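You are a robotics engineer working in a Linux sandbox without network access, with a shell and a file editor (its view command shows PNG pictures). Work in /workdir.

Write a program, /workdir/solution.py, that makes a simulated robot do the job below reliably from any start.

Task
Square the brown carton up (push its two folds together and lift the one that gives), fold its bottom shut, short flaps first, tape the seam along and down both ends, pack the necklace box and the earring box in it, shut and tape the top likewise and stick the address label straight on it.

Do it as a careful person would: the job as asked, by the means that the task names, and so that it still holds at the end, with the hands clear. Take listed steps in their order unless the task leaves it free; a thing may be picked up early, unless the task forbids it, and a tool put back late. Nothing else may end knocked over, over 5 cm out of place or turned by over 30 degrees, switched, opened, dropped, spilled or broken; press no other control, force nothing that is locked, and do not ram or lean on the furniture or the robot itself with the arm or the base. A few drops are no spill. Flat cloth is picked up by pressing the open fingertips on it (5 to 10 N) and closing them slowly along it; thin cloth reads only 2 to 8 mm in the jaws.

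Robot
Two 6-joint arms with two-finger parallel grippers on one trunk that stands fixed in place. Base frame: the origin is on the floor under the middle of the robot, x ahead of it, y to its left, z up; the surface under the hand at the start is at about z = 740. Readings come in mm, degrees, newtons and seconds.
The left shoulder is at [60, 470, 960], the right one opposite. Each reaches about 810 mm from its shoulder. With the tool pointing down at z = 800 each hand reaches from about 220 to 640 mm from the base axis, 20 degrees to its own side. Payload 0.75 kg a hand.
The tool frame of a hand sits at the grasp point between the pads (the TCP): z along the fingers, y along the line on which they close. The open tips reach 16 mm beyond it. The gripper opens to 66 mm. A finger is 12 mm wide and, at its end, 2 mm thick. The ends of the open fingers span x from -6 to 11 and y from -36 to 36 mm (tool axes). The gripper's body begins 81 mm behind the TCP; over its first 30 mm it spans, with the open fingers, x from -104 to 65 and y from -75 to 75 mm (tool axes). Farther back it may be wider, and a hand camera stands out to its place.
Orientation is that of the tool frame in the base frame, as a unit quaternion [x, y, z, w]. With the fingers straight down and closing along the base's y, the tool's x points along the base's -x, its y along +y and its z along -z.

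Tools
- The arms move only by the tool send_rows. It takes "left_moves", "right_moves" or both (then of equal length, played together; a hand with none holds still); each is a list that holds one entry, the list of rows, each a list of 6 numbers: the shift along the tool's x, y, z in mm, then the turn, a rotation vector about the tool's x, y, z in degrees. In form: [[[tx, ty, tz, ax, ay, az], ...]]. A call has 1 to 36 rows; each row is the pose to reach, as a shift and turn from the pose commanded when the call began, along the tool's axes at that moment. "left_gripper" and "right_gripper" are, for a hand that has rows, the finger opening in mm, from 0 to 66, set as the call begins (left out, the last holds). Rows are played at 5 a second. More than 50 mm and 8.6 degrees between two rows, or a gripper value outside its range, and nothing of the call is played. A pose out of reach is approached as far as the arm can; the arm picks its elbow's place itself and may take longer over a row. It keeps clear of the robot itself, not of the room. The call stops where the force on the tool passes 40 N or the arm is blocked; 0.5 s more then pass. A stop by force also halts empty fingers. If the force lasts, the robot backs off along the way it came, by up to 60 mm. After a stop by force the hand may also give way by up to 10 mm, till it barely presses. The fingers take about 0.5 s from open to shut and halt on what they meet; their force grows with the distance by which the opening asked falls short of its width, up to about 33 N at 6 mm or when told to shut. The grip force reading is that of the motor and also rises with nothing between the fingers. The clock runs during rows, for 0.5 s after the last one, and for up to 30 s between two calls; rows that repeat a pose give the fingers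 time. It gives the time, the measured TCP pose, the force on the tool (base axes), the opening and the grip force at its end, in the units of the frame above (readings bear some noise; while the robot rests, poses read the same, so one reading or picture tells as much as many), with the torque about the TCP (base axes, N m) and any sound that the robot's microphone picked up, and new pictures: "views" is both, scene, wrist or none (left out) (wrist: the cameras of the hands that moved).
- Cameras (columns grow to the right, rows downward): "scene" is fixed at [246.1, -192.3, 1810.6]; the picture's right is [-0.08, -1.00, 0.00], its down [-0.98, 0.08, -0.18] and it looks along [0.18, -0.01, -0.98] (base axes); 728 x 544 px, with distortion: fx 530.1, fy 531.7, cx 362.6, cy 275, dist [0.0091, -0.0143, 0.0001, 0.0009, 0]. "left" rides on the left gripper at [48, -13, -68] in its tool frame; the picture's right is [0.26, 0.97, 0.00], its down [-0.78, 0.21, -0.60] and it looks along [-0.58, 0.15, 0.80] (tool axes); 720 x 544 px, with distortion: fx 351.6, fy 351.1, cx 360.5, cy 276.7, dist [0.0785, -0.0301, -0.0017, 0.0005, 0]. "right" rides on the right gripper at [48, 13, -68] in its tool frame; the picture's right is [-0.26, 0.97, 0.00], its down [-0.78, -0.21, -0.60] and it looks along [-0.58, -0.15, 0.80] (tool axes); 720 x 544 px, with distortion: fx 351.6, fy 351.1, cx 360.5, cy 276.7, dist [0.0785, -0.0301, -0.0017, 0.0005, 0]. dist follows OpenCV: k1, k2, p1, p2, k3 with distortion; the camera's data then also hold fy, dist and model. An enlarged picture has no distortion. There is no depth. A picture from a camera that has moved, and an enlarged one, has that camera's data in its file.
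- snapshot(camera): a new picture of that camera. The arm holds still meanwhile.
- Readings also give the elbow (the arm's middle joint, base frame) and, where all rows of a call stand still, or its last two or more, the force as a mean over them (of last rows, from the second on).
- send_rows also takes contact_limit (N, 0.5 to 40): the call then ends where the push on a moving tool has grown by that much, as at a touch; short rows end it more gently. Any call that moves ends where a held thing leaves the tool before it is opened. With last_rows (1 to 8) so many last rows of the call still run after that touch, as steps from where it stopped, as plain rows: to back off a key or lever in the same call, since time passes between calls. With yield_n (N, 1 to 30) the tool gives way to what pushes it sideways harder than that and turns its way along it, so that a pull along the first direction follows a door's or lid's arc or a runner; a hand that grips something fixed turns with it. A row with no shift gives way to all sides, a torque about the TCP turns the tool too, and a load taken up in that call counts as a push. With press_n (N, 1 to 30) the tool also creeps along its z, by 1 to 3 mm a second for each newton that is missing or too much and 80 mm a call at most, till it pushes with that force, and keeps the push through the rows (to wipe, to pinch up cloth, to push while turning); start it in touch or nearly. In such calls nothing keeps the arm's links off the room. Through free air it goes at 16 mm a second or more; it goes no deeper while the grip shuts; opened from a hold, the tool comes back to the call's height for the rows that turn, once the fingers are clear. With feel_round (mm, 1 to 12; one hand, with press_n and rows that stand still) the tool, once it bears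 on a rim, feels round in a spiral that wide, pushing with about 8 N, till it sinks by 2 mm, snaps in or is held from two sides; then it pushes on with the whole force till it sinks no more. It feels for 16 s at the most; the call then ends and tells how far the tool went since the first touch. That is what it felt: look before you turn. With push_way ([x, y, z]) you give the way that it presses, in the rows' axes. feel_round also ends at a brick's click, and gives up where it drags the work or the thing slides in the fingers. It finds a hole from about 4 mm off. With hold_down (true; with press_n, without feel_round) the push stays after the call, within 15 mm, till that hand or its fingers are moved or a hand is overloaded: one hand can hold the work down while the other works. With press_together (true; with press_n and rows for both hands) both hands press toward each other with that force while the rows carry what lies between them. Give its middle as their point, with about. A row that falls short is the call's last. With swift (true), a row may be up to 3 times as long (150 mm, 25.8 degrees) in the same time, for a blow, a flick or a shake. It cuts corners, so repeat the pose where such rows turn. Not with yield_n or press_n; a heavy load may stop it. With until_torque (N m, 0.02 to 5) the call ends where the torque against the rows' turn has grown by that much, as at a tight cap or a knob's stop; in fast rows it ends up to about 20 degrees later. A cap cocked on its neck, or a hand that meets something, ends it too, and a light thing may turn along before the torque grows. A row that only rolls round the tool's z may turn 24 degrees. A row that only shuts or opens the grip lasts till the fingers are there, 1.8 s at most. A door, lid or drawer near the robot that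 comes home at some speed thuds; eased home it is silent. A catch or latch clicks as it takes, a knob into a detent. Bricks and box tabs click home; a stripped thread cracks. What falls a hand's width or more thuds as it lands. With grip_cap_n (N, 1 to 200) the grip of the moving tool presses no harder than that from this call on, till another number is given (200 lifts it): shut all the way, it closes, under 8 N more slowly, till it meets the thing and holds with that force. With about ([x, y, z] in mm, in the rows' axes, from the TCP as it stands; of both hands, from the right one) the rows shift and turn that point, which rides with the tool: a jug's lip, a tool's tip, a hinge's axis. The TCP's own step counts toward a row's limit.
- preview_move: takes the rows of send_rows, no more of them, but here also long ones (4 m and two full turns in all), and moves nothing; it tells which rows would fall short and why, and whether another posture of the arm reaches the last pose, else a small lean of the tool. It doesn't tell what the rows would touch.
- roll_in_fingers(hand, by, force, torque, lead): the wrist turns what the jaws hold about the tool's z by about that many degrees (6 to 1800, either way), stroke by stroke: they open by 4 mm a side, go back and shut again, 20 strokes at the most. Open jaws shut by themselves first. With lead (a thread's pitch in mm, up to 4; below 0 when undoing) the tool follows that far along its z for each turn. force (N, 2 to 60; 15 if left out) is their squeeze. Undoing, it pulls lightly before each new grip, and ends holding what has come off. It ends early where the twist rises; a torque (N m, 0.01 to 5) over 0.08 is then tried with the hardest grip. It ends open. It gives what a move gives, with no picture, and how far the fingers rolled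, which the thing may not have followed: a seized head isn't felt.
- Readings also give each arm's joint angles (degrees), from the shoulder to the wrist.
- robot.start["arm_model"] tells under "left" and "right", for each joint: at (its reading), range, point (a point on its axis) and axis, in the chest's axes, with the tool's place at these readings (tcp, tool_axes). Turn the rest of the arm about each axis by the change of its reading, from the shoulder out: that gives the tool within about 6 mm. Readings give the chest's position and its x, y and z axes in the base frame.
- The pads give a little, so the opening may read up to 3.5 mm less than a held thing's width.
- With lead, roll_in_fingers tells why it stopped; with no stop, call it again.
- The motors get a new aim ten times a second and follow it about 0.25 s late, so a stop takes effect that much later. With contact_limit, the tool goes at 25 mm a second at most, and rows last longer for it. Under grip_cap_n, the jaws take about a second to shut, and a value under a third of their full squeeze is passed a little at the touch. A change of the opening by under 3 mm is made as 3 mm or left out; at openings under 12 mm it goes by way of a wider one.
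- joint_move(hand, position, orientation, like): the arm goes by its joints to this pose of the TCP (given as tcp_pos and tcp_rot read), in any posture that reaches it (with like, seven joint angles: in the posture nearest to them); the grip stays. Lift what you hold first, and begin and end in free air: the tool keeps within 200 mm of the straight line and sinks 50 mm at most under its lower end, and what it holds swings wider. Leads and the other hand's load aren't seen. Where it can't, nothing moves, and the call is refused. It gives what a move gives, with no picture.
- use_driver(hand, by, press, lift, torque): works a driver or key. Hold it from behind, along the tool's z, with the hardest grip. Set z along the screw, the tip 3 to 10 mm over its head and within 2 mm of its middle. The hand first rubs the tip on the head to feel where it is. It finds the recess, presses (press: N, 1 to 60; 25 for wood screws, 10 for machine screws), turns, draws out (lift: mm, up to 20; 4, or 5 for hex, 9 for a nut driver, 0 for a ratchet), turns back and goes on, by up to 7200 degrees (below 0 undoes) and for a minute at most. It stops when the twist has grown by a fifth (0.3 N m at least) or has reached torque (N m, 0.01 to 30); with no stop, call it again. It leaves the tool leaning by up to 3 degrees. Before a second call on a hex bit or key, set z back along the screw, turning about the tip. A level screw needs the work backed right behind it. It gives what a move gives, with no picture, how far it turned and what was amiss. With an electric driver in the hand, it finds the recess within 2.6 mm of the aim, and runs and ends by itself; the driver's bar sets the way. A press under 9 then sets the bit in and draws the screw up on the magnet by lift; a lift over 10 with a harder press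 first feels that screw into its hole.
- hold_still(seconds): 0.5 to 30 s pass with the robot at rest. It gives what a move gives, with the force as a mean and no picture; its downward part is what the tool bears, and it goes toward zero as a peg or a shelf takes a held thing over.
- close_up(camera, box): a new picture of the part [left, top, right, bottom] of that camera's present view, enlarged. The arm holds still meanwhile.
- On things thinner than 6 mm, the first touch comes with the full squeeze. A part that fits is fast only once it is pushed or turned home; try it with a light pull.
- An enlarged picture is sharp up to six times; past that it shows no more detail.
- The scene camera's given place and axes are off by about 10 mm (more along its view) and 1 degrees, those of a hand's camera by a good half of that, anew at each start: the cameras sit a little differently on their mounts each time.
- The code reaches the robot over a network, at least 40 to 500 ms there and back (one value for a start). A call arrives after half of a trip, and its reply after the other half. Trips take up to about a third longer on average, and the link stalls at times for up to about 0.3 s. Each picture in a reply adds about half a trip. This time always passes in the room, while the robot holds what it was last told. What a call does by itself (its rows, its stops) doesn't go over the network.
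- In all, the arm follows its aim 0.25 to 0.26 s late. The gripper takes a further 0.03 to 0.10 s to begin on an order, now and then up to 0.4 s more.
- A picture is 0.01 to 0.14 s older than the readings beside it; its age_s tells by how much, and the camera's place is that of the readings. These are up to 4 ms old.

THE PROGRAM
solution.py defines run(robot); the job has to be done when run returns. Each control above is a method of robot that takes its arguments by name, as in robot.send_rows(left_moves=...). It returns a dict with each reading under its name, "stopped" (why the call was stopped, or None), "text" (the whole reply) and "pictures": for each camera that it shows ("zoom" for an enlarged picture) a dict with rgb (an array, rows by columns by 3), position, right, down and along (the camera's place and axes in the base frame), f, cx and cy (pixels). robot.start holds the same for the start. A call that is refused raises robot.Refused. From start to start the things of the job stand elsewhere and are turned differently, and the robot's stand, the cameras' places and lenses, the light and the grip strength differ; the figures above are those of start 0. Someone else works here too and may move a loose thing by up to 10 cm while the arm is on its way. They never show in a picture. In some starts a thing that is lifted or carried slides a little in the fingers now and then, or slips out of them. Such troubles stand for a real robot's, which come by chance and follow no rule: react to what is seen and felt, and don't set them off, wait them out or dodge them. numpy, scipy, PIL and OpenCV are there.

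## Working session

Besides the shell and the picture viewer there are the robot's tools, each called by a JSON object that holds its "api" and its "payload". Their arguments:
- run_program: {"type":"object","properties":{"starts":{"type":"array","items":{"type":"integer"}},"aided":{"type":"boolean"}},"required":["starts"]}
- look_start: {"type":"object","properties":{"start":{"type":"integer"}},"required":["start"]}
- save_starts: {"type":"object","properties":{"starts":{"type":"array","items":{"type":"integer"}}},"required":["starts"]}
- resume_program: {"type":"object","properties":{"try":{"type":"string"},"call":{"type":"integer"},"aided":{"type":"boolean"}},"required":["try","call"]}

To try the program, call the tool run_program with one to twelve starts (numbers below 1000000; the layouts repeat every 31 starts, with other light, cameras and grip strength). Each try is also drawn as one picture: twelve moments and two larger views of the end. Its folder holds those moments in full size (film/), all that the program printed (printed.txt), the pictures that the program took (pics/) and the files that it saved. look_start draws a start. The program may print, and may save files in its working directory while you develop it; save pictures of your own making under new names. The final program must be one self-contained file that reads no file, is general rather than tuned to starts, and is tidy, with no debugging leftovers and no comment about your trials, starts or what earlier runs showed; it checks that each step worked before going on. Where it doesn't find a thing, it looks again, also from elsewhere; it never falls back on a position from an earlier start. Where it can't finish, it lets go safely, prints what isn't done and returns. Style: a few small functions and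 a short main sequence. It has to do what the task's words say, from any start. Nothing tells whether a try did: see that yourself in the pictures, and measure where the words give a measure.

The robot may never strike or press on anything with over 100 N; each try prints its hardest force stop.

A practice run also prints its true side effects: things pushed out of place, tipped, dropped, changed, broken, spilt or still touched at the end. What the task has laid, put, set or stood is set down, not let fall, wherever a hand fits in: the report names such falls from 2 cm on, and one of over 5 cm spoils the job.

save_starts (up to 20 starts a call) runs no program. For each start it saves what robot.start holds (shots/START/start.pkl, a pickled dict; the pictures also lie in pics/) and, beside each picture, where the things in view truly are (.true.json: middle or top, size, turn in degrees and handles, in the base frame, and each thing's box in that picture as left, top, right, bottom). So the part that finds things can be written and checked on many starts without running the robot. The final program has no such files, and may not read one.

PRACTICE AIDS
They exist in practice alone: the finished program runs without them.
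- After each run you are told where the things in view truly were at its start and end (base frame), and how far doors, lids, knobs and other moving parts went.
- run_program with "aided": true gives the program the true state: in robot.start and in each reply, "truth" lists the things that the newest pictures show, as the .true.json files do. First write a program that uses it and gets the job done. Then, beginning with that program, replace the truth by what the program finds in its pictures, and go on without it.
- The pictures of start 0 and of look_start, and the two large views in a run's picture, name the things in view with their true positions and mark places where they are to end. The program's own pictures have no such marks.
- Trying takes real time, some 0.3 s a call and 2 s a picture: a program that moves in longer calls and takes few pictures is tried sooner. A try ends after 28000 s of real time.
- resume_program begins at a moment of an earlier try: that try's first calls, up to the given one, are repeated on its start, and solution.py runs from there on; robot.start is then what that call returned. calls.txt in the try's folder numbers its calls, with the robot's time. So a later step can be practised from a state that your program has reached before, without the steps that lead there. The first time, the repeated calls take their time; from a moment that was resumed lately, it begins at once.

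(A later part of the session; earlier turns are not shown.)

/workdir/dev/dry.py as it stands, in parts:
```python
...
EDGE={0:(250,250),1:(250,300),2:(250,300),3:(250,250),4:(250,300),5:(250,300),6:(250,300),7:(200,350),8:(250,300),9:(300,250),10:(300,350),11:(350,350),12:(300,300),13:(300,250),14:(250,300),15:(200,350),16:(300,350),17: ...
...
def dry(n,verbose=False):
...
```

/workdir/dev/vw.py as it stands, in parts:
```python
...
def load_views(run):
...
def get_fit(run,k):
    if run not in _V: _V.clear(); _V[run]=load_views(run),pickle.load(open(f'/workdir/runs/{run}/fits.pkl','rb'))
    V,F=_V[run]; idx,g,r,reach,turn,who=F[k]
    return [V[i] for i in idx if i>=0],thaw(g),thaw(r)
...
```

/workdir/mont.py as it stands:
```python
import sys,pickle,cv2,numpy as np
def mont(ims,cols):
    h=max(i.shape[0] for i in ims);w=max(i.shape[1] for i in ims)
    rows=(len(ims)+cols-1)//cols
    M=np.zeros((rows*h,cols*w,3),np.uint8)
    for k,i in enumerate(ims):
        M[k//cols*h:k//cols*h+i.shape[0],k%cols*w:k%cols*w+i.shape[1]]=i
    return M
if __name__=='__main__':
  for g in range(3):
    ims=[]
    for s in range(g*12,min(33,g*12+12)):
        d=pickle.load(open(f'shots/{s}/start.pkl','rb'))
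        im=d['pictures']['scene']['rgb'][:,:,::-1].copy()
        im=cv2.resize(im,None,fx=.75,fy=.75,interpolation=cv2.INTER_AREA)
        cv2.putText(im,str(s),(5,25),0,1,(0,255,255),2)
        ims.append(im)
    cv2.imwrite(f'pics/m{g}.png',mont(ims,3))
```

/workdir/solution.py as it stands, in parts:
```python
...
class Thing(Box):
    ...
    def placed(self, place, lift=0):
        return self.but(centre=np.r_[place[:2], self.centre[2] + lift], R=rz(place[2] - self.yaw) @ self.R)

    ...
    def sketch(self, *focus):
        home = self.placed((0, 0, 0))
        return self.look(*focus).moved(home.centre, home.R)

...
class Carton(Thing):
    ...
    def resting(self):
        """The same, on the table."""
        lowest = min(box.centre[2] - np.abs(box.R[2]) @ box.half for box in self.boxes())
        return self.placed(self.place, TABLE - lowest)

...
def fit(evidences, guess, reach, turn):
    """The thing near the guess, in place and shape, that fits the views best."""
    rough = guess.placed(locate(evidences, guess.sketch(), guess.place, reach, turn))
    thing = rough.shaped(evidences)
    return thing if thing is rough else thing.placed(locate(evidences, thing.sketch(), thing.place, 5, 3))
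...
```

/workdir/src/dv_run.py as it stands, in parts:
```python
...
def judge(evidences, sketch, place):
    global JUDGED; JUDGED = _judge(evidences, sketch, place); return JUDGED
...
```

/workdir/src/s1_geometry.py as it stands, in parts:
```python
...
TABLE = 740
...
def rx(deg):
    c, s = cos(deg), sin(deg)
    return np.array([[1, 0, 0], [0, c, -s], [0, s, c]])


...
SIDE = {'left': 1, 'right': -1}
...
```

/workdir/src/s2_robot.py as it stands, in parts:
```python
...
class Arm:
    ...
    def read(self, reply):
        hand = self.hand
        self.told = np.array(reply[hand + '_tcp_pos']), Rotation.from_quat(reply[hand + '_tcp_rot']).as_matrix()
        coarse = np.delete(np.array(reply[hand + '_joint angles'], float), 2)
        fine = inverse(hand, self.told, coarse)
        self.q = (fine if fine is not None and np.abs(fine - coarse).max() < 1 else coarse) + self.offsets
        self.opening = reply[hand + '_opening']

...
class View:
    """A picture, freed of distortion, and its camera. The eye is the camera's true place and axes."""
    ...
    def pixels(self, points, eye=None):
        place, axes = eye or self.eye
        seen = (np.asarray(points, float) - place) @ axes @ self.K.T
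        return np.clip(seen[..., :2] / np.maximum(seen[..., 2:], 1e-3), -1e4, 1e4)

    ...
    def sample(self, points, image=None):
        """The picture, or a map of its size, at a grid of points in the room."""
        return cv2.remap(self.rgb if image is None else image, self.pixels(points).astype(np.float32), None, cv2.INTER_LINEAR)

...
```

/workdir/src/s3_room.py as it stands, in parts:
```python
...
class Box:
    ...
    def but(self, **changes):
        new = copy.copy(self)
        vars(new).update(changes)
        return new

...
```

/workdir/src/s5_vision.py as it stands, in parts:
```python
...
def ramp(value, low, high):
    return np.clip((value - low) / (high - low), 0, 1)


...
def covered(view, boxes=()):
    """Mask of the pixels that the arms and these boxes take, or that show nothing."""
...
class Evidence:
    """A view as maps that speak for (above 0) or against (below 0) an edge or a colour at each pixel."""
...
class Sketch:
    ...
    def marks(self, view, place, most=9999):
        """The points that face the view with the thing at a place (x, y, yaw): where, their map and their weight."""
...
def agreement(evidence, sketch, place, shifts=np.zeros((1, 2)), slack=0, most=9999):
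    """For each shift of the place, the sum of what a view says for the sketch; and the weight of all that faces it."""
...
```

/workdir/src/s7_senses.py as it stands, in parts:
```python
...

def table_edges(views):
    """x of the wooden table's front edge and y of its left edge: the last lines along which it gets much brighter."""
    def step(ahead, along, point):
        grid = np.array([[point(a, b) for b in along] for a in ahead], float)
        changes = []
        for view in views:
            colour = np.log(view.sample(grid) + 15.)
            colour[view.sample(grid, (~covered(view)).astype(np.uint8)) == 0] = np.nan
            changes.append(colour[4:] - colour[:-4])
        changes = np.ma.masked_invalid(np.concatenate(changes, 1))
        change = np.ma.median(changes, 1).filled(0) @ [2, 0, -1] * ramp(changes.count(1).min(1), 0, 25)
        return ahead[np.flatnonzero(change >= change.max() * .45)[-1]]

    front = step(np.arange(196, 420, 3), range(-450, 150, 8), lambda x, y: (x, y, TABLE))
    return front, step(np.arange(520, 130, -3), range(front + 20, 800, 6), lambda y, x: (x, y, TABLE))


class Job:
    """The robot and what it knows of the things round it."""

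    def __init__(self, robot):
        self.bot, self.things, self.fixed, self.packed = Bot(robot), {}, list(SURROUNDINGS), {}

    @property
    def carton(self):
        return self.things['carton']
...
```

View /workdir/pics/a.png

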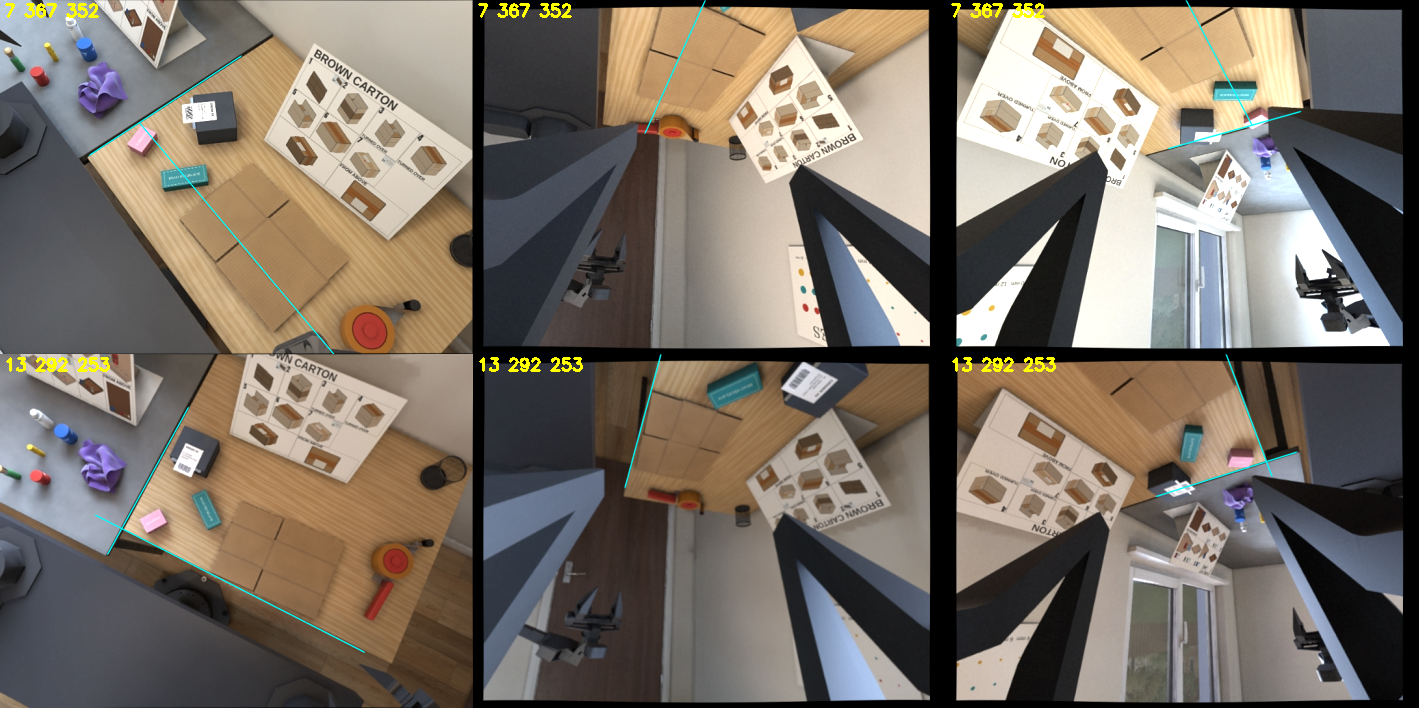

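```bash
cd /workdir && ls shots/0 shots/0/pics; ls runs | grep 08[789]; cat > /tmp/a.py <<'E'
exec(open('/workdir/dev/vw.py').read())
import matplotlib; matplotlib.use('Agg')
E
python3 -c "import matplotlib" ; sed -n 1,60p dev/dry.py
```

```text
shots/0:
pics
start.pkl

shots/0/pics:
000_left.json
000_left.png
000_left.true.json
000_right.json
000_right.png
000_right.true.json
000_scene.json
000_scene.png
000_scene.true.json
087_start1
087_start11
087_start15
087_start21
087_start22
087_start27
087_start5
087_start9
088_start5
088_start7
089_start0
089_start13
089_start5
089_start7
import os,sys,glob,pickle,time,traceback
for f in sorted(glob.glob('/workdir/src/s[0-9]_*.py')): exec(compile(open(f).read(),f,'exec'))
np.set_printoptions(precision=0, suppress=True, linewidth=200)
L=pickle.load(open('/workdir/dev/layouts.pkl','rb'))
EDGE={0:(250,250),1:(250,300),2:(250,300),3:(250,250),4:(250,300),5:(250,300),6:(250,300),7:(200,350),8:(250,300),9:(300,250),10:(300,350),11:(350,350),12:(300,300),13:(300,250),14:(250,300),15:(200,350),16:(300,350),17:(250,300),18:(250,300),19:(300,300),20:(300,250),21:(300,200),22:(250,400),23:(300,250),24:(250,350),25:(250,350),26:(300,250),27:(250,400),28:(250,300),29:(300,400),30:(250,300)}
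GUNS={1:(435,-432,17),8:(486,-464,2),23:(569,-560,5),7:(424,-465,16),28:(457,-449,7),17:(483,-457,9),2:(480,-460,5),4:(480,-460,5),5:(470,-460,5),9:(530,-520,5),30:(480,-460,5),15:(440,-450,10),3:(470,-500,10)}
class Fake:
    Refused=OSError
    def __init__(s,n): s.start=pickle.load(open(f'/workdir/shots/{n}/start.pkl','rb'))
def play(self,commands,grips=None):
    for h,c in commands.items(): a=self.arms[h]; a.q=a.goal; a.command=c[-1]; J.rows+=len(c)/len(commands)
    for h,o in (grips or {}).items():
        fn=sys._getframe(2).f_code.co_name; self.arms[h].opening=o if o else {'pick_item':48,'grip_gun':22,'move_by_flap':3}.get(fn,0)
    J.calls+=1
    if 'roll' in (sys._getframe(3).f_code.co_name,): self.sounds+=['rip']*3
Bot.play=play
def jump(self,hand,q=None): a=self.arms[hand]; a.goal=a.q=a.q if q is None else q; a.command=a.aim
Bot.jump=jump; Bot.wait=lambda s,t:None
_order=Arm.order
def order(self,q,load=np.zeros(6)):
    r=_order(self,q,load); J.k+=1
    if J.k%2==0 and J.things:
        fs=[]; f=sys._getframe(1)
        while f: fs.append(f.f_code.co_name); f=f.f_back
        fn=next((n for n in fs if n not in ('order','follow','go','<dictcomp>','<listcomp>','together','roll','dab','swing','settle')),'?')
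        if fn!='travel':
            ld=skin(self.cargo()) if self.held else None
            groups={n:t.boxes() for n,t in J.things.items()}; groups['fixed']=J.fixed; groups['mate']=bulk(J.bot.arms[other(self.hand)])
            for n,b in groups.items():
                if n=='carton' and (fn not in ('tape_far_half','tape_near_half','roll_on_wall','roll_on_top','take_gun','put_gun_down','grip_gun','slide_gun','stick_label','rise','pick_item','set_item_down')): continue
                if n=='mate' and len(sys._getframe(1).f_locals.get('steps') or sys._getframe(2).f_locals.get('steps') or [])>1: continue
                if n in ('necklace box','earring box') and fn=='pick_item' or n=='tape gun' and fn in ('take_gun','put_gun_down','grip_gun','slide_gun','rise'): continue
                c=clearances(self.hand,q,self.opening,b,None if n=='carton' and 'roll' in fs or n=='fixed' and fn in('put_gun_down','take_gun','set_item_down','pick_item') else ld,True).min()
                k=(fn,self.hand[0],n[:6]); J.hits[k]=min(J.hits.get(k,99),c+(5 if fn=='rise' else 0))
    return r
Arm.order=order
def measure(self,*g): self.things[g[0].name]=g[0]; self.looks+=1; return g[0]
_drag=drag_flat
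def drag_flat(job,*a):
    job.hits['sweep',]=clearance(blend(job.carton,job.squaring_place,np.linspace(.1,1,10)),job.room('carton')[len(SURROUNDINGS):]); _drag(job,*a)
_slide=slide_gun
def slide_gun(job,gun,place):
    job.hits['gunsweep',]=min(job.hits.get(('gunsweep',),99),clearance(blend(gun,place,np.linspace(.1,1,10)),job.room('tape gun')[len(SURROUNDINGS):])); return _slide(job,gun,place)
Job.measure=measure
def see_gun_seat(job): pass
def get_ready(job):
    l=L[job.n]
    for h in SIDE: job.bot.jump(h,WATCH[h])
    job.front,job.left_edge=EDGE[job.n][0]-5,EDGE[job.n][1]
    lf=l['leaflet']; job.leaflet=Box((lf[0]+20,lf[1],873),leaflet_axes(lf[2]),(500,305,10)); job.fixed+=[job.leaflet,span((175,job.left_edge+50,TABLE),(1100,1100,830))]
    job.gun_home=Gun().placed(GUNS.get(job.n,l['gun']))
    for t in (Feeder().placed(l['feeder']),job.gun_home,ITEMS[0].placed(l['necklace']),ITEMS[1].placed(l['earring']),Carton().resting().placed(l['carton'])): job.things[t.name]=t
STEPS[0]=('look',get_ready)
_init=Plan.__init__
def init(self,*a,**k):
    _init(self,*a,**k); f=sys._getframe(1)
    while f.f_code.co_name in ('planner','<lambda>','engage','push_plan','fold_plan','<listcomp>'): f=f.f_back
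    J.plans.append((f.f_code.co_name,self.hand[0],round(self.score),tuple(x for x in self.key if not isinstance(x,Box))))
Plan.__init__=init
def dry(n,verbose=False):Traceback (most recent call last):
  File "<string>", line 1, in <module>
    import matplotlib
ModuleNotFoundError: No module named 'matplotlib'
```

```bash
cd /workdir && cat > dev/t1.py <<'E'
exec(open('/workdir/dev/vw.py').read())
exec([l for l in open('/workdir/dev/dry.py') if l.startswith('EDGE')][0])
def profile(views,ahead,along,point):
    grid = np.array([[point(a, b) for b in along] for a in ahead], float)
    rows=[]
    for view in views:
        colour = np.log(view.sample(grid) + 15.)
        colour[view.sample(grid, (~covered(view)).astype(np.uint8)) == 0] = np.nan
        c=np.ma.masked_invalid(colour)
        rows.append(c-np.ma.median(c[:25].reshape(-1,3),0))
    c=np.ma.concatenate(rows,1)
    return np.ma.median(c,1),c.count(1).min(1)
for d in sorted(glob.glob('/workdir/runs/08[789]*')):
    r=d.split('/')[-1]; n=int(r.split('start')[1]); V=load_views(r)
    W=[i for i,v in enumerate(V) if v.camera=='scene' and not v.zoom]; k=W[1]
    views=[v for v in V[k:k+6] if not v.zoom][:3]
    xs=np.arange(470,150,-4); p,cnt=profile(views,xs,range(-450,150,8),lambda x,y:(x,y,TABLE))
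    print(r,EDGE[n],[v.camera[0] for v in views]); print('  ',' '.join(f'{x}:{v:.1f}' for x,v in list(zip(xs,p[:,0].filled(9)))[24::3]))
E
python3 dev/t1.py
```

```text
087_start1 (250, 300) ['s', 'r', 'l']
   374:0.1 362:0.2 350:0.1 338:0.2 326:0.2 314:0.2 302:0.1 290:0.1 278:0.1 266:0.1 254:0.2 242:-0.9 230:-0.6 218:-0.4 206:-0.3 194:-0.5 182:-0.6 170:-0.6 158:-0.6
087_start11 (350, 350) ['s', 'r', 'l']
   374:0.0 362:0.0 350:0.0 338:-0.1 326:-0.5 314:-0.5 302:-0.4 290:-0.5 278:-0.5 266:-0.4 254:-0.5 242:-0.5 230:-0.5 218:-0.4 206:-0.5 194:-0.5 182:-0.5 170:-0.6 158:-0.8
087_start15 (200, 350) ['s', 'r', 'l']
   374:0.0 362:0.0 350:0.0 338:0.0 326:0.0 314:0.0 302:0.0 290:0.0 278:0.0 266:0.0 254:0.1 242:0.1 230:0.1 218:0.1 206:0.0 194:-1.0 182:-1.0 170:-1.1 158:-1.1
087_start21 (300, 200) ['s', 'r', 'l']
   374:-0.0 362:-0.1 350:-0.1 338:-0.0 326:0.0 314:0.1 302:0.1 290:-0.8 278:-0.9 266:-1.0 254:-0.9 242:-1.1 230:-1.1 218:-1.2 206:-1.1 194:-1.2 182:-1.1 170:-1.1 158:-0.9
087_start22 (250, 400) ['s', 'r', 'l']
   374:0.0 362:0.0 350:0.0 338:0.0 326:0.1 314:0.1 302:0.1 290:0.1 278:0.2 266:0.2 254:0.3 242:-0.6 230:-0.8 218:-0.9 206:-1.0 194:-1.2 182:-1.3 170:-0.8 158:-0.5
087_start27 (250, 400) ['s', 'r', 'l']
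   374:0.0 362:0.0 350:0.0 338:0.0 326:0.0 314:0.1 302:0.1 290:0.1 278:0.1 266:0.2 254:0.3 242:-0.7 230:-0.6 218:-0.6 206:-0.6 194:-0.6 182:-0.7 170:-0.8 158:-0.8
087_start5 (250, 300) ['s', 'r', 'l']
   374:0.0 362:0.1 350:0.1 338:0.1 326:0.1 314:0.1 302:0.1 290:0.2 278:0.3 266:0.4 254:0.5 242:-0.7 230:-0.7 218:-0.6 206:-0.5 194:-0.4 182:-0.6 170:-0.6 158:-0.6
087_start9 (300, 250) ['s', 'r', 'l']
   374:0.0 362:0.0 350:0.1 338:0.1 326:0.1 314:0.1 302:0.1 290:-0.6 278:-0.7 266:-0.9 254:-0.7 242:-0.8 230:-0.9 218:-0.9 206:-0.9 194:-0.9 182:-0.9 170:-1.0 158:-0.9
088_start5 (250, 300) ['s', 'l', 'r']
   374:0.0 362:0.0 350:0.0 338:0.0 326:0.0 314:0.1 302:0.1 290:0.1 278:0.3 266:0.3 254:0.4 242:-0.4 230:-0.5 218:-0.6 206:-0.6 194:-0.5 182:-0.6 170:-0.6 158:-0.6
088_start7 (200, 350) ['s', 'l', 'r']
   374:-0.0 362:-0.0 350:-0.0 338:0.0 326:0.0 314:0.0 302:0.0 290:0.0 278:0.1 266:0.2 254:0.2 242:0.2 230:0.2 218:0.2 206:0.1 194:0.0 182:-0.9 170:-0.6 158:-0.6
089_start0 (250, 250) ['s', 'l', 'r']
   374:-0.0 362:-0.0 350:-0.0 338:-0.0 326:-0.0 314:-0.0 302:-0.0 290:-0.0 278:-0.0 266:0.0 254:0.0 242:-0.2 230:-0.5 218:-0.7 206:-0.8 194:-1.1 182:-0.9 170:-0.8 158:-0.8
089_start13 (300, 250) ['s', 'l', 'r']
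   374:0.0 362:0.0 350:0.0 338:0.0 326:0.0 314:0.1 302:0.0 290:-0.4 278:-0.5 266:-0.4 254:-0.5 242:-0.6 230:-0.7 218:-0.6 206:-0.5 194:-0.5 182:-0.6 170:-0.7 158:-0.8
089_start5 (250, 300) ['s', 'l', 'r']
   374:0.0 362:0.0 350:0.1 338:0.1 326:0.0 314:0.0 302:0.1 290:0.1 278:0.2 266:0.3 254:0.3 242:-0.6 230:-0.6 218:-0.6 206:-0.6 194:-0.5 182:-0.6 170:-0.6 158:-0.7
089_start7 (200, 350) ['s', 'l', 'r']
   374:0.0 362:-0.0 350:-0.0 338:0.0 326:0.0 314:0.0 302:0.0 290:-0.0 278:0.1 266:0.2 254:0.2 242:0.2 230:0.2 218:0.2 206:0.1 194:0.0 182:-0.8 170:-0.6 158:-0.8
```

```bash
cd /workdir && python3 - <<'E'
import re
s=open('src/s7_senses.py').read()
a=s.index('def table_edges'); b=s.index('class Job')
s=s[:a]+'''def table_edges(views):
    """x of the wooden table's front edge, where it gets dark, and y of its left edge, where it gets grey."""
    def edge(outward, along, point, mix):
        grid, tones = np.array([[point(a, b) for b in along] for a in outward], float), []
        for view in views:
            hidden = view.sample(grid, (~covered(view)).astype(np.uint8)) == 0
            tone = np.ma.masked_where(hidden, np.log(view.sample(grid) + 15.) @ mix)
            tones.append(tone - np.ma.median(tone[:25]))
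        return outward[np.cumsum(np.ma.median(np.ma.concatenate(tones, 1), 1).filled(-.25) + .2).argmax()]

    front = edge(range(470, 180, -4), range(-450, 150, 8), lambda x, y: (x, y, TABLE), [1, 0, 0])
    return front, edge(range(60, 520, 4), range(front + 20, 800, 6), lambda y, x: (x, y, TABLE), [1, 0, -1])


'''+s[b:]
open('src/s7_senses.py','w').write(s)
E
cat > dev/t1.py <<'E'
exec(open('/workdir/dev/vw.py').read())
exec([l for l in open('/workdir/dev/dry.py') if l.startswith('EDGE')][0])
for d in sorted(glob.glob('/workdir/runs/08[789]*')):
    r=d.split('/')[-1]; n=int(r.split('start')[1]); V=load_views(r)
    W=[i for i,v in enumerate(V) if v.camera=='scene' and not v.zoom]; k=W[1]
    views=[v for v in V[k:k+6] if not v.zoom][:3]
    print(r,EDGE[n],table_edges(views))
for n in range(31):
    st=pickle.load(open(f'/workdir/shots/{n}/start.pkl','rb'))
    v=View(st['pictures']['scene'],'scene',None); v.arms={h:(np.delete(np.array(st[h+'_joint angles']),2),66) for h in SIDE}
    print(n,np.array(table_edges([v]))-EDGE[n],end='; ')
E
python3 dev/t1.py
```

```text
087_start1 (250, 300) (250, 312)
087_start11 (350, 350) (338, 360)
087_start15 (200, 350) (202, 356)
087_start21 (300, 200) (302, 208)
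087_start22 (250, 400) (246, 296)
087_start27 (250, 400) (250, 404)
087_start5 (250, 300) (250, 312)
087_start9 (300, 250) (298, 264)
088_start5 (250, 300) (246, 316)
088_start7 (200, 350) (194, 356)
089_start0 (250, 250) (242, 252)
089_start13 (300, 250) (294, 256)
089_start5 (250, 300) (246, 312)
089_start7 (200, 350) (194, 356)
0 [ 4 -2]; 1 [-20 -16]; 2 [-4 24]; 3 [-4 34]; 4 [-24 -12]; 5 [-4  0]; 6 [16 24]; 7 [58 26]; 8 [-12  -8]; 9 [-18   6]; 10 [-54  -2]; 11 [ 24 166]; 12 [  2 216]; 13 [ 10 -94]; 14 [-4 20]; 15 [-10 -54]; 16 [-18 166]; 17 [-20  -8]; 18 [-20  24]; 19 [-2  4]; 20 [  22 -146]; 21 [-6 16]; 22 [ -12 -108]; 23 [-10  10]; 24 [8 6]; 25 [ -4 -22]; 26 [-6 14]; 27 [ 0 44]; 28 [-20  -8]; 29 [-10 -20]; 30 [-12   0]; 
```

```bash
cd /workdir && python3 - <<'E'
s=open('src/s7_senses.py').read()
a=s.index('def table_edges'); b=s.index('class Job')
s=s[:a]+'''def table_edges(views):
    """x of the wooden table's front edge, where it gets dark, and y of its left edge, where it gets grey."""
    def edge(outward, along, point, mix, share):
        grid, wood, seen = np.array([[point(a, b) for b in along] for a in outward], float), 0, 1e-9
        for view in views:
            tone, shown = np.log(view.sample(grid) + 15.) @ mix, view.sample(grid, (~covered(view)).astype(np.uint8)) > 0
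            if shown[:25].any():
                wood += (shown & (tone > np.median(tone[:25][shown[:25]]) - .22)).sum(1)
                seen += shown.sum(1)
        return outward[np.cumsum(wood / seen - share).argmax()]

    front = edge(range(470, 180, -4), range(-450, 150, 8), lambda x, y: (x, y, TABLE), [1, 0, 0], .55)
    return front, edge(range(0, 480, 4), range(front + 20, 800, 6), lambda y, x: (x, y, TABLE), [1, 0, -1], .3)


'''+s[b:]
open('src/s7_senses.py','w').write(s)
E
python3 dev/t1.py
```

```text
087_start1 (250, 300) (250, 312)
087_start11 (350, 350) (338, 360)
087_start15 (200, 350) (202, 476)
087_start21 (300, 200) (302, 208)
087_start22 (250, 400) (246, 408)
087_start27 (250, 400) (250, 408)
087_start5 (250, 300) (250, 312)
087_start9 (300, 250) (298, 264)
088_start5 (250, 300) (246, 316)
088_start7 (200, 350) (194, 356)
089_start0 (250, 250) (246, 252)
089_start13 (300, 250) (294, 256)
089_start5 (250, 300) (250, 312)
089_start7 (200, 350) (194, 352)
0 [ 4 -2]; 1 [-20 -12]; 2 [-4 24]; 3 [-4 34]; 4 [-24 -12]; 5 [-4  0]; 6 [16 24]; 7 [58 22]; 8 [-12  -8]; 9 [-18 226]; 10 [-54  -2]; 11 [24 10]; 12 [  2 176]; 13 [10 34]; 14 [-4 20]; 15 [-10 -50]; 16 [-18 -18]; 17 [-20  -8]; 18 [-20  24]; 19 [-2  8]; 20 [22 10]; 21 [-6 16]; 22 [-8  0]; 23 [-10 226]; 24 [8 6]; 25 [  0 -18]; 26 [-6 14]; 27 [ 0 44]; 28 [-20  -8]; 29 [-90 -16]; 30 [-12   4]; 
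```

```bash
cd /workdir && python3 - <<'E'
s=open('src/s7_senses.py').read()
a=s.index('def table_edges'); b=s.index('class Job')
s=s[:a]+'''def table_edges(views):
    """x of the wooden table's front edge and y of its left edge: the last lines along which it gets much brighter."""
    def step(ahead, along, point):
        grid = np.array([[point(a, b) for b in along] for a in ahead], float)
        changes = []
        for view in views:
            colour = np.log(view.sample(grid) + 15.)
            colour[view.sample(grid, (~covered(view)).astype(np.uint8)) == 0] = np.nan
            changes.append(colour[4:] - colour[:-4])
        changes = np.ma.masked_invalid(np.concatenate(changes, 1))
        change = np.ma.median(changes, 1).filled(0) @ [2, 0, -1] * ramp(changes.count(1).min(1), 0, 25)
        return ahead[np.flatnonzero(change >= max(.15, change.max() * .45)).max(initial=0)]

    front = step(range(172, 380, 3), range(-450, 150, 8), lambda x, y: (x, y, TABLE))
    return front, step(range(460, 150, -3), range(front + 20, 800, 6), lambda y, x: (x, y, TABLE))


'''+s[b:]
open('src/s7_senses.py','w').write(s)
E
python3 dev/t1.py
```

```text
087_start1 (250, 300) (247, 310)
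087_start11 (350, 350) (334, 355)
087_start15 (200, 350) (199, 349)
087_start21 (300, 200) (298, 202)
087_start22 (250, 400) (244, 403)
087_start27 (250, 400) (247, 400)
087_start5 (250, 300) (244, 304)
087_start9 (300, 250) (295, 256)
088_start5 (250, 300) (244, 307)
088_start7 (200, 350) (190, 352)
089_start0 (250, 250) (238, 247)
089_start13 (300, 250) (292, 253)
089_start5 (250, 300) (244, 304)
089_start7 (200, 350) (190, 352)
0 [ 0 -6]; 1 [-24 -20]; 2 [-6 22]; 3 [-9 27]; 4 [-27 -17]; 5 [-6 -5]; 6 [ 6 19]; 7 [-28  14]; 8 [-15 -11]; 9 [-20   0]; 10 [-56 110]; 11 [-157    5]; 12 [-128   -5]; 13 [ 7 30]; 14 [-6 13]; 15 [-13 -58]; 16 [-20 -22]; 17 [-24  -8]; 18 [-24  22]; 19 [-5  1]; 20 [16  6]; 21 [-8 11]; 22 [-78  -3]; 23 [-11   3]; 24 [3 2]; 25 [-21 -25]; 26 [-8  9]; 27 [-6 39]; 28 [-24 -14]; 29 [-14 -21]; 30 [-15  -2]; 
```

```bash
cd /workdir && cat > dev/t2.py <<'E'
exec(open('/workdir/dev/vw.py').read())
def q1(e,sk,place,slack):
    total,w=agreement(e,sk,place,slack=slack); points,_,weights=sk.marks(e.view,place)
    u,v=np.clip(e.view.pixels(points)+.5,0,e.view.size-1).astype(int).T; seen=np.abs(weights)@e.open[v,u]
    return total[0]/max(seen,1e-9),seen/w
run=sys.argv[1]
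F=pickle.load(open(f'/workdir/runs/{run}/fits.pkl','rb'))
for k,f in enumerate(F):
    vs,g,r=get_fit(run,k)
    if r.name!='carton' or f[5][0]=='search': continue
    ev=[Evidence(v) for v in vs]; sk=r.sketch()
    out=[f"{e.view.camera[0]} %.2f/%.2f s%.1f"%(q1(e,sk,r.place,0)[0],*q1(e,sk,r.place,2)) for e in ev]
    w=r.but(R=r.R@rx(90)).resting(); w=fit(ev,w,110,35); w2=fit(ev,r.placed(r.place+[0,0,80]),110,25)
    bad=[' '.join("%.2f/%.2f"%(q1(e,x.sketch(),x.place,0)[0],q1(e,x.sketch(),x.place,2)[0]) for e in ev)+' =%.2f'%judge(ev,x.sketch(),x.place)[0] for x in (w,w2)]
    print(k,f[5][2][:10],' | '.join(out),'=%.2f'%judge(ev,sk,r.place)[0],'  BAD',' || '.join(bad),flush=True)
E
OMP_NUM_THREADS=1 timeout 550 python3 dev/t2.py 089_start13
```

```text
9 search r 0.17/0.38 s0.3 | l 0.24/0.51 s1.0 | s 0.22/0.40 s1.0 =0.22   BAD -0.06/0.05 0.24/0.53 0.08/0.21 =0.12 || 0.23/0.49 0.06/0.18 0.09/0.19 =0.08
14 engage r 0.20/0.58 s0.5 | l 0.27/0.54 s0.5 | s 0.27/0.43 s1.0 =0.26   BAD 0.10/0.20 0.07/0.31 -0.01/0.04 =0.00 || -0.01/0.11 0.03/0.16 0.11/0.20 =0.06
15 leave r 0.15/0.49 s0.6 | l 0.24/0.50 s1.0 | s 0.33/0.48 s1.0 =0.24   BAD -0.03/0.10 0.15/0.37 0.04/0.13 =0.05 || 0.05/0.26 0.07/0.26 0.08/0.21 =0.07
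16 engage r 0.33/0.71 s0.5 | l 0.28/0.53 s1.0 | s 0.33/0.48 s1.0 =0.30   BAD -0.14/-0.01 0.15/0.37 0.04/0.12 =0.08 || 0.15/0.51 0.07/0.28 0.07/0.21 =0.08
17 leave r 0.34/0.65 s0.5 | l 0.28/0.44 s0.5 | s 0.38/0.60 s1.0 =0.34   BAD 0.06/0.23 0.22/0.31 0.07/0.17 =0.13 || 0.17/0.37 0.20/0.34 0.29/0.45 =0.23
18 engage r 0.23/0.58 s0.4 | l 0.40/0.61 s0.5 | s 0.35/0.59 s0.5 =0.33   BAD 0.03/0.15 0.20/0.29 0.01/0.14 =0.11 || 0.16/0.29 0.19/0.37 0.08/0.25 =0.14
19 leave r 0.23/0.51 s0.9 | l 0.16/0.44 s0.9 | s 0.36/0.77 s1.0 =0.26   BAD 0.01/0.11 0.17/0.30 0.06/0.20 =0.08 || 0.09/0.20 0.09/0.34 0.25/0.45 =0.15
20 engage r 0.23/0.56 s0.4 | l 0.28/0.69 s0.3 | s 0.46/0.84 s1.0 =0.39   BAD 0.15/0.28 0.08/0.25 0.23/0.48 =0.17 || 0.07/0.20 0.17/0.27 0.32/0.53 =0.24
21 leave r 0.19/0.50 s0.8 | l 0.41/0.68 s0.9 | s 0.30/0.73 s1.0 =0.31   BAD 0.03/0.14 0.20/0.31 -0.01/0.12 =0.08 || 0.11/0.26 0.13/0.27 0.05/0.26 =0.09
22 engage r 0.16/0.63 s0.2 | l 0.40/0.67 s0.9 | s 0.33/0.74 s0.7 =0.35   BAD 0.07/0.21 0.18/0.32 0.04/0.11 =0.12 || 0.08/0.22 0.12/0.28 0.15/0.35 =0.12
23 leave r 0.22/0.47 s0.9 | l 0.36/0.65 s0.9 | s 0.32/0.75 s1.0 =0.30   BAD 0.05/0.14 0.14/0.28 0.00/0.11 =0.07 || 0.16/0.33 0.09/0.19 0.05/0.25 =0.10
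24 engage r 0.23/0.59 s0.4 | l 0.40/0.66 s0.8 | s 0.36/0.76 s0.6 =0.35   BAD 0.09/0.21 0.18/0.28 0.03/0.20 =0.13 || 0.27/0.47 0.19/0.37 0.03/0.20 =0.16
25 leave r 0.15/0.43 s0.9 | l 0.32/0.60 s0.9 | s 0.29/0.67 s1.0 =0.26   BAD 0.20/0.34 -0.05/0.02 0.02/0.18 =0.05 || 0.13/0.34 0.09/0.22 0.02/0.20 =0.08
26 engage r 0.22/0.59 s0.3 | l 0.12/0.34 s0.4 | s 0.33/0.71 s1.0 =0.26   BAD 0.15/0.36 0.08/0.18 0.22/0.42 =0.17 || 0.07/0.19 0.04/0.21 0.01/0.13 =0.03
27 engage r 0.44/0.75 s0.3 | l 0.23/0.63 s0.6 | s 0.13/0.62 s0.7 =0.23   BAD 0.24/0.25 0.40/0.63 -0.04/0.11 =0.20 || 0.10/0.22 0.01/0.15 -0.08/0.09 =-0.02
28 leave r 0.26/0.62 s0.9 | l 0.07/0.27 s0.4 | s 0.09/0.63 s0.8 =0.17   BAD 0.19/0.42 -0.03/0.23 0.02/0.27 =0.11 || 0.13/0.36 0.04/0.15 -0.00/0.22 =0.07
31 tape_far_h l 0.20/0.41 s0.4 | s 0.21/0.65 s0.7 =0.20   BAD 0.00/0.37 0.26/0.49 =0.17 || 0.05/0.22 0.04/0.22 =0.04
32 leave r -0.13/0.05 s0.5 | l 0.31/0.64 s1.0 | s 0.07/0.45 s1.0 =0.14   BAD -0.09/0.03 0.04/0.22 0.08/0.45 =0.03 || -0.06/0.07 0.21/0.45 -0.01/0.25 =0.10
33 engage r -0.13/0.12 s0.5 | l -0.06/0.29 s0.4 | s 0.12/0.56 s0.8 =-0.01   BAD 0.01/0.13 -0.02/0.15 0.02/0.08 =0.01 || -0.00/0.14 0.05/0.22 0.02/0.16 =0.02
```

```bash
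cd /workdir && cat runs/089_start5/printed.txt | cut -c1-300 | tail; ls runs/089_start5; tail -12 runs/089_start5/calls.txt | cut -c1-260; grep -n "left the" -r dev/*.py | head -5; grep -rh "left the" runs/*/printed.txt | cut -c1-330 | sort | uniq -c | sort -rn | head -12
```

```text
  STOP 532s call 206 stopped in row 1 (right hand): the held thing left the tool; the commanded pose is now the
FAILED 3 fold the bottom Dropped('stopped in row 1 (right hand): the held thing left the tool') ['fold_flaps:1977', 'until:1941', 'crimp:1658', 'grip:322', 'play:286']
calls 211 robot s 534 real s 1360 cpu 124
calls.txt
cps.pkl
film
film.png
fits.pkl
log.txt
pics
printed.txt
solution.py
views.pkl
200 512.0 s close_up
201 521.1 s send_rows
202 521.5 s close_up
203 522.0 s close_up
204 522.5 s close_up
205 530.1 s send_rows
206 531.9 s send_rows
207 532.9 s joint_move
208 534.0 s joint_move
209 534.3 s snapshot
210 534.8 s snapshot
211 535.2 s snapshot
      2 FAILED 3 fold the bottom Dropped('stopped in row 2 (right hand): the held thing left the tool') ['fold_flaps:1977', 'until:1941', 'crimp:1658', 'grip:322', 'play:286']
      1 STOP jump stopped (right hand): the held thing left the tool; the commanded pose is now the measured one
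      1 STOP 825.6 stopped in row 2 (right hand): the held thing left the tool; the comma []
      1 STOP 514.4 stopped in row 13 (right hand): the held thing left the tool; the comm []
      1 STOP 408.1 stopped in row 2 (right hand): the held thing left the tool; the comma []
      1 STOP 323.1 stopped in row 3 (right hand): the held thing left the tool; the comma []
      1 STOP 320.1 stopped in row 3 (right hand): the held thing left the tool; the comma []
      1 STOP 318.4 stopped in row 1 (right hand): the held thing left the tool; the comma []
      1 STOP 316.2 stopped in row 1 (right hand): the held thing left the tool; the comma []
      1 STOP 313.9 stopped in row 2 (right hand): the held thing left the tool; the comma []
      1 STOP 1070.9 stopped in row 6 (right hand): the held thing left the tool; the comma []
      1 FAILED 3 fold the bottom Dropped('stopped in row 1 (right hand): the held thing left the tool') ['fold_flaps:1977', 'until:1941', 'crimp:1658', 'grip:322', 'play:286']
```

```bash
cd /workdir && cat > /tmp/a.py <<'E'
import pickle
L=pickle.load(open('/workdir/runs/089_start13/views.pkl','rb'))
T={}
for v in L[-9:]: T.update(v['truth'])
for k,t in T.items(): print(k,{a:b for a,b in t.items() if a not in('name','box')})
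E
python3 /tmp/a.py | cut -c1-260; grep -n "heard" -r runs/07[12]*/printed.txt runs/083*/printed.txt | head -5 | cut -c1-200
```

```text
brown carton {'centre': [336.0, -142.0, 866.0], 'size': [210.0, 101.0, 4.0], 'yaw': -46.0, 'tilt': 90, 'foot_top_z': [816.0, 917.0]}
necklace box {'centre': [315.0, 190.0, 755.0], 'size': [50.0, 120.0, 30.0], 'yaw': 179.0, 'tilt': 0, 'foot_top_z': [740.0, 770.0]}
inside {'top': [391.0, -89.0, 911.0], 'size': [198.0, 138.0], 'yaw': -46.0}
earring box {'centre': [418.0, 208.0, 757.0], 'size': [50.0, 70.0, 34.0], 'yaw': 89.0, 'tilt': 0, 'foot_top_z': [740.0, 774.0]}
address label {'centre': [573.0, 146.0, 815.0], 'size': [60.0, 90.0, 0.0], 'yaw': -88.0, 'tilt': 0, 'foot_top_z': [814.0, 816.0]}
red tape gun {'centre': [332.0, -325.0, 1119.0], 'size': [307.0, 125.0, 58.0], 'yaw': 125.0, 'tilt': 89, 'foot_top_z': [955.0, 1283.0], 'handles': [[355.0, -355.0, 1206.0]]}
front bottom flap {'centre': [364.0, -116.0, 917.0], 'handles': [[362.0, -71.0, 916.0]], 'moves': 'turns', 'axis': [-0.69, 0.72, 0.0], 'pivot': [336.0, -142.0, 917.0], 'now': 90.5, 'shut_open': [90.0, 0.0]}
back bottom flap {'centre': [422.0, -66.0, 917.0], 'handles': [[424.0, -111.0, 916.0]], 'moves': 'turns', 'axis': [0.69, -0.72, 0.0], 'pivot': [450.0, -40.0, 917.0], 'now': 90.5, 'shut_open': [90.0, 0.0]}
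left bottom flap {'centre': [345.0, -42.0, 909.0], 'handles': [[382.0, -48.0, 906.0]], 'moves': 'turns', 'axis': [0.74, 0.67, 0.0], 'pivot': [319.0, -14.0, 913.0], 'now': 96.5, 'shut_open': [90.0, 0.0]}
right bottom flap {'centre': [441.0, -140.0, 909.0], 'handles': [[404.0, -134.0, 906.0]], 'moves': 'turns', 'axis': [-0.74, -0.67, 0.0], 'pivot': [467.0, -168.0, 913.0], 'now': 96.3, 'shut_open': [90.0, 0.0]}
right wall {'centre': [467.0, -168.0, 866.0], 'moves': 'turns', 'axis': [0.0, 0.0, 1.0], 'pivot': [410.0, -217.0, 866.0], 'now': 88.3, 'shut_open': [90.0, 0.0]}
back wall {'centre': [450.0, -40.0, 866.0], 'moves': 'turns', 'axis': [0.0, 0.0, 1.0], 'pivot': [521.0, -117.0, 866.0], 'now': 91.7, 'shut_open': [90.0, 0.0]}
left wall {'centre': [319.0, -14.0, 866.0], 'moves': 'turns', 'axis': [0.0, 0.0, 1.0], 'pivot': [376.0, 35.0, 866.0], 'now': 88.3, 'shut_open': [90.0, 0.0]}
back top flap {'centre': [449.0, -40.0, 778.0], 'handles': [[449.0, -41.0, 748.0]], 'moves': 'turns', 'axis': [-0.69, 0.72, 0.0], 'pivot': [450.0, -40.0, 816.0], 'now': 1.5, 'shut_open': [90.0, 0.0]}
left top flap {'centre': [319.0, -14.0, 782.0], 'handles': [[319.0, -14.0, 752.0]], 'moves': 'turns', 'axis': [-0.74, -0.67, 0.0], 'pivot': [319.0, -14.0, 820.0], 'now': 0.0, 'shut_open': [90.0, 0.0]}
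front top flap {'centre': [336.0, -142.0, 778.0], 'handles': [[337.0, -142.0, 748.0]], 'moves': 'turns', 'axis': [0.69, -0.72, 0.0], 'pivot': [336.0, -142.0, 816.0], 'now': 1.1, 'shut_open': [90.0, 0.0]}
label feeder {'centre': [611.0, 147.0, 777.0], 'size': [120.0, 118.0, 75.0], 'yaw': -88.0, 'tilt': 0, 'foot_top_z': [740.0, 815.0]}
carton leaflet {'centre': [837.0, -119.0, 873.0], 'size': [420.0, 193.0, 265.0], 'yaw': -87.0, 'tilt': 0, 'foot_top_z': [740.0, 1005.0]}
right top flap {'centre': [467.0, -168.0, 782.0], 'handles': [[467.0, -168.0, 752.0]], 'moves': 'turns', 'axis': [0.74, 0.67, 0.0], 'pivot': [467.0, -168.0, 820.0], 'now': 0.0, 'shut_open': [90.0, 0.0]}
runs/071_start7/printed.txt:7:  EXTRA 477.0 send_rows {'heard': 'rip, rip'}
runs/071_start7/printed.txt:16:  EXTRA 504.8 send_rows {'heard': 'snap'}
runs/072_start7/printed.txt:5:  EXTRA 477.9 send_rows {'heard': 'rip, rip'}
runs/072_start7/printed.txt:9:  EXTRA 495.4 send_rows {'heard': 'rip'}
runs/072_start7/printed.txt:11:  EXTRA 502.2 send_rows {'heard': 'rip, rip, rip, rip'}
```

```bash
cd /workdir && cat runs/083_start7/printed.txt | cut -c1-170 | head -50; ls runs/084_start7/film | head -20
```

```text
   choose right [-20  10   1] score 12 [54. 48. 43. -3. 80. 18.] [55. 52. 53. -3. 66. 20.]
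off [452. -86.] -55 btf=-16 ftf=-15 ltf=95 rtf=87
SAVED crimped after call 11 t 904.8
   choose left [-70 -30  38   0] score 13 [ 43.  31.  84.  60.  38. -83.] [ 44.  38.  88.  74.  32. -99.]
   choose left [ 55  35 -90] score -15 [32. 58. 42. 55. 58. 11.] [44. 55. 51. 43. 48. 21.]
   choose right [-20  35  90] score 9 [ 63.   8. 133.  83. -38.  41.] [ 54.  25. 109. 106. -27.  11.]
folded [457. -83.] -54 btf=85 ftf=79 ltf=95 lw=88 rtf=90
   choose left [-70 -30  38   0] score 13 [ 42.  31.  85.  60.  37. -83.] [ 44.  38.  89.  75.  32. -99.]
on [458. -82.] -54 btf=85 ftf=75 ltf=95 lw=88 rtf=90
bear [458. -82.] -54 btf=90 ftf=88 ltf=95 lw=88 rtf=90
alone [458. -82.] -54 btf=90 ftf=89 ltf=95 lw=88 rtf=90
seat [-80.2 -22.2  -4.9] 37.2
SAVED gun after call 40 t 970.8
  EXTRA 983.2 send_rows {'heard': 'rip'}
  EXTRA 988.0 send_rows {'heard': 'rip, rip'}
end roller [102.  -1.  63.] tilt 27 phi 37 dq [ 0.2 -0.2  0.2 -0.1  0.5  1.1] o 21.9 box [0. 0.] -54 M 0.3 Le [-2. -2. -1.]
  EXTRA 996.8 send_rows {'heard': 'rip'}
  EXTRA 1000.1 send_rows {'heard': 'rip, rip, snap, rip'}
low roller [120.  -5.  -3.] tilt 48 phi 37 dq [-0.1  0.1 -0.1  0.5  1.7  0.5] o 23.7 box [-1. -1.] -54 M -1.4 Le [-2. -2. -1.]
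  EXTRA 1008.5 send_rows {'heard': 'snap'}
seat [-83.9 -22.1  -4.8] 35.9
   choose left [-50  35 -65  45   0] score 8 [ 38.  61.  33.  45.  81. -87.] [ 38.  62.  36.  46.  78. -90.]
  EXTRA 1033.7 send_rows {'heard': 'rip'}
wall roller [-120.    4.    1.] tilt 1 phi 34 dq [ 0.5  0.1 -0.4 -0.2  0.6  0.3] o 23.0 box [0. 0.] -54 M 2.1 Le [-1.  1. -2.]
  EXTRA 1037.1 send_rows {'heard': 'rip'}
Traceback (most recent call last):
  File "solution.py", line 855, in run
    b.go('left',p[0],(p[0][0]+c.R@[-30,110,40],p[0][1]),speed=12); list(s); zoom_at(b,c.at(0,0,50),80); dev_save(b,'strips')
    ~~~~^^^^^^^^^^^^^^^^^^^^^^^^^^^^^^^^^^^^^^^^^^^^^^^^^^^^^^^^^
  File "solution.py", line 209, in go
    return self.follow({h: list(poses)}, {} if grip is None else {h: grip}, **kw)
           ~~~~~~~~~~~^^^^^^^^^^^^^^^^^^^^^^^^^^^^^^^^^^^^^^^^^^^^^^^^^^^^^^^^^^^
  File "solution.py", line 191, in follow
    if q is None or (q < LO).any() or (q > HI).any(): raise RuntimeError(f'{h} cannot reach {p} {q}')
                                                      ^^^^^^^^^^^^^^^^^^^^^^^^^^^^^^^^^^^^^^^^^^^^^^^
RuntimeError: left cannot reach [511.9  51.3 921.2] None
00_878s.png
01_977s.png
02_1030s.png
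03_1045s.png
04_1068s.png
05_1118s.png
06_1120s.png
07_1124s.png
08_1125s.png
09_1145s.png
10_1150s.png
11_1152s.png
```

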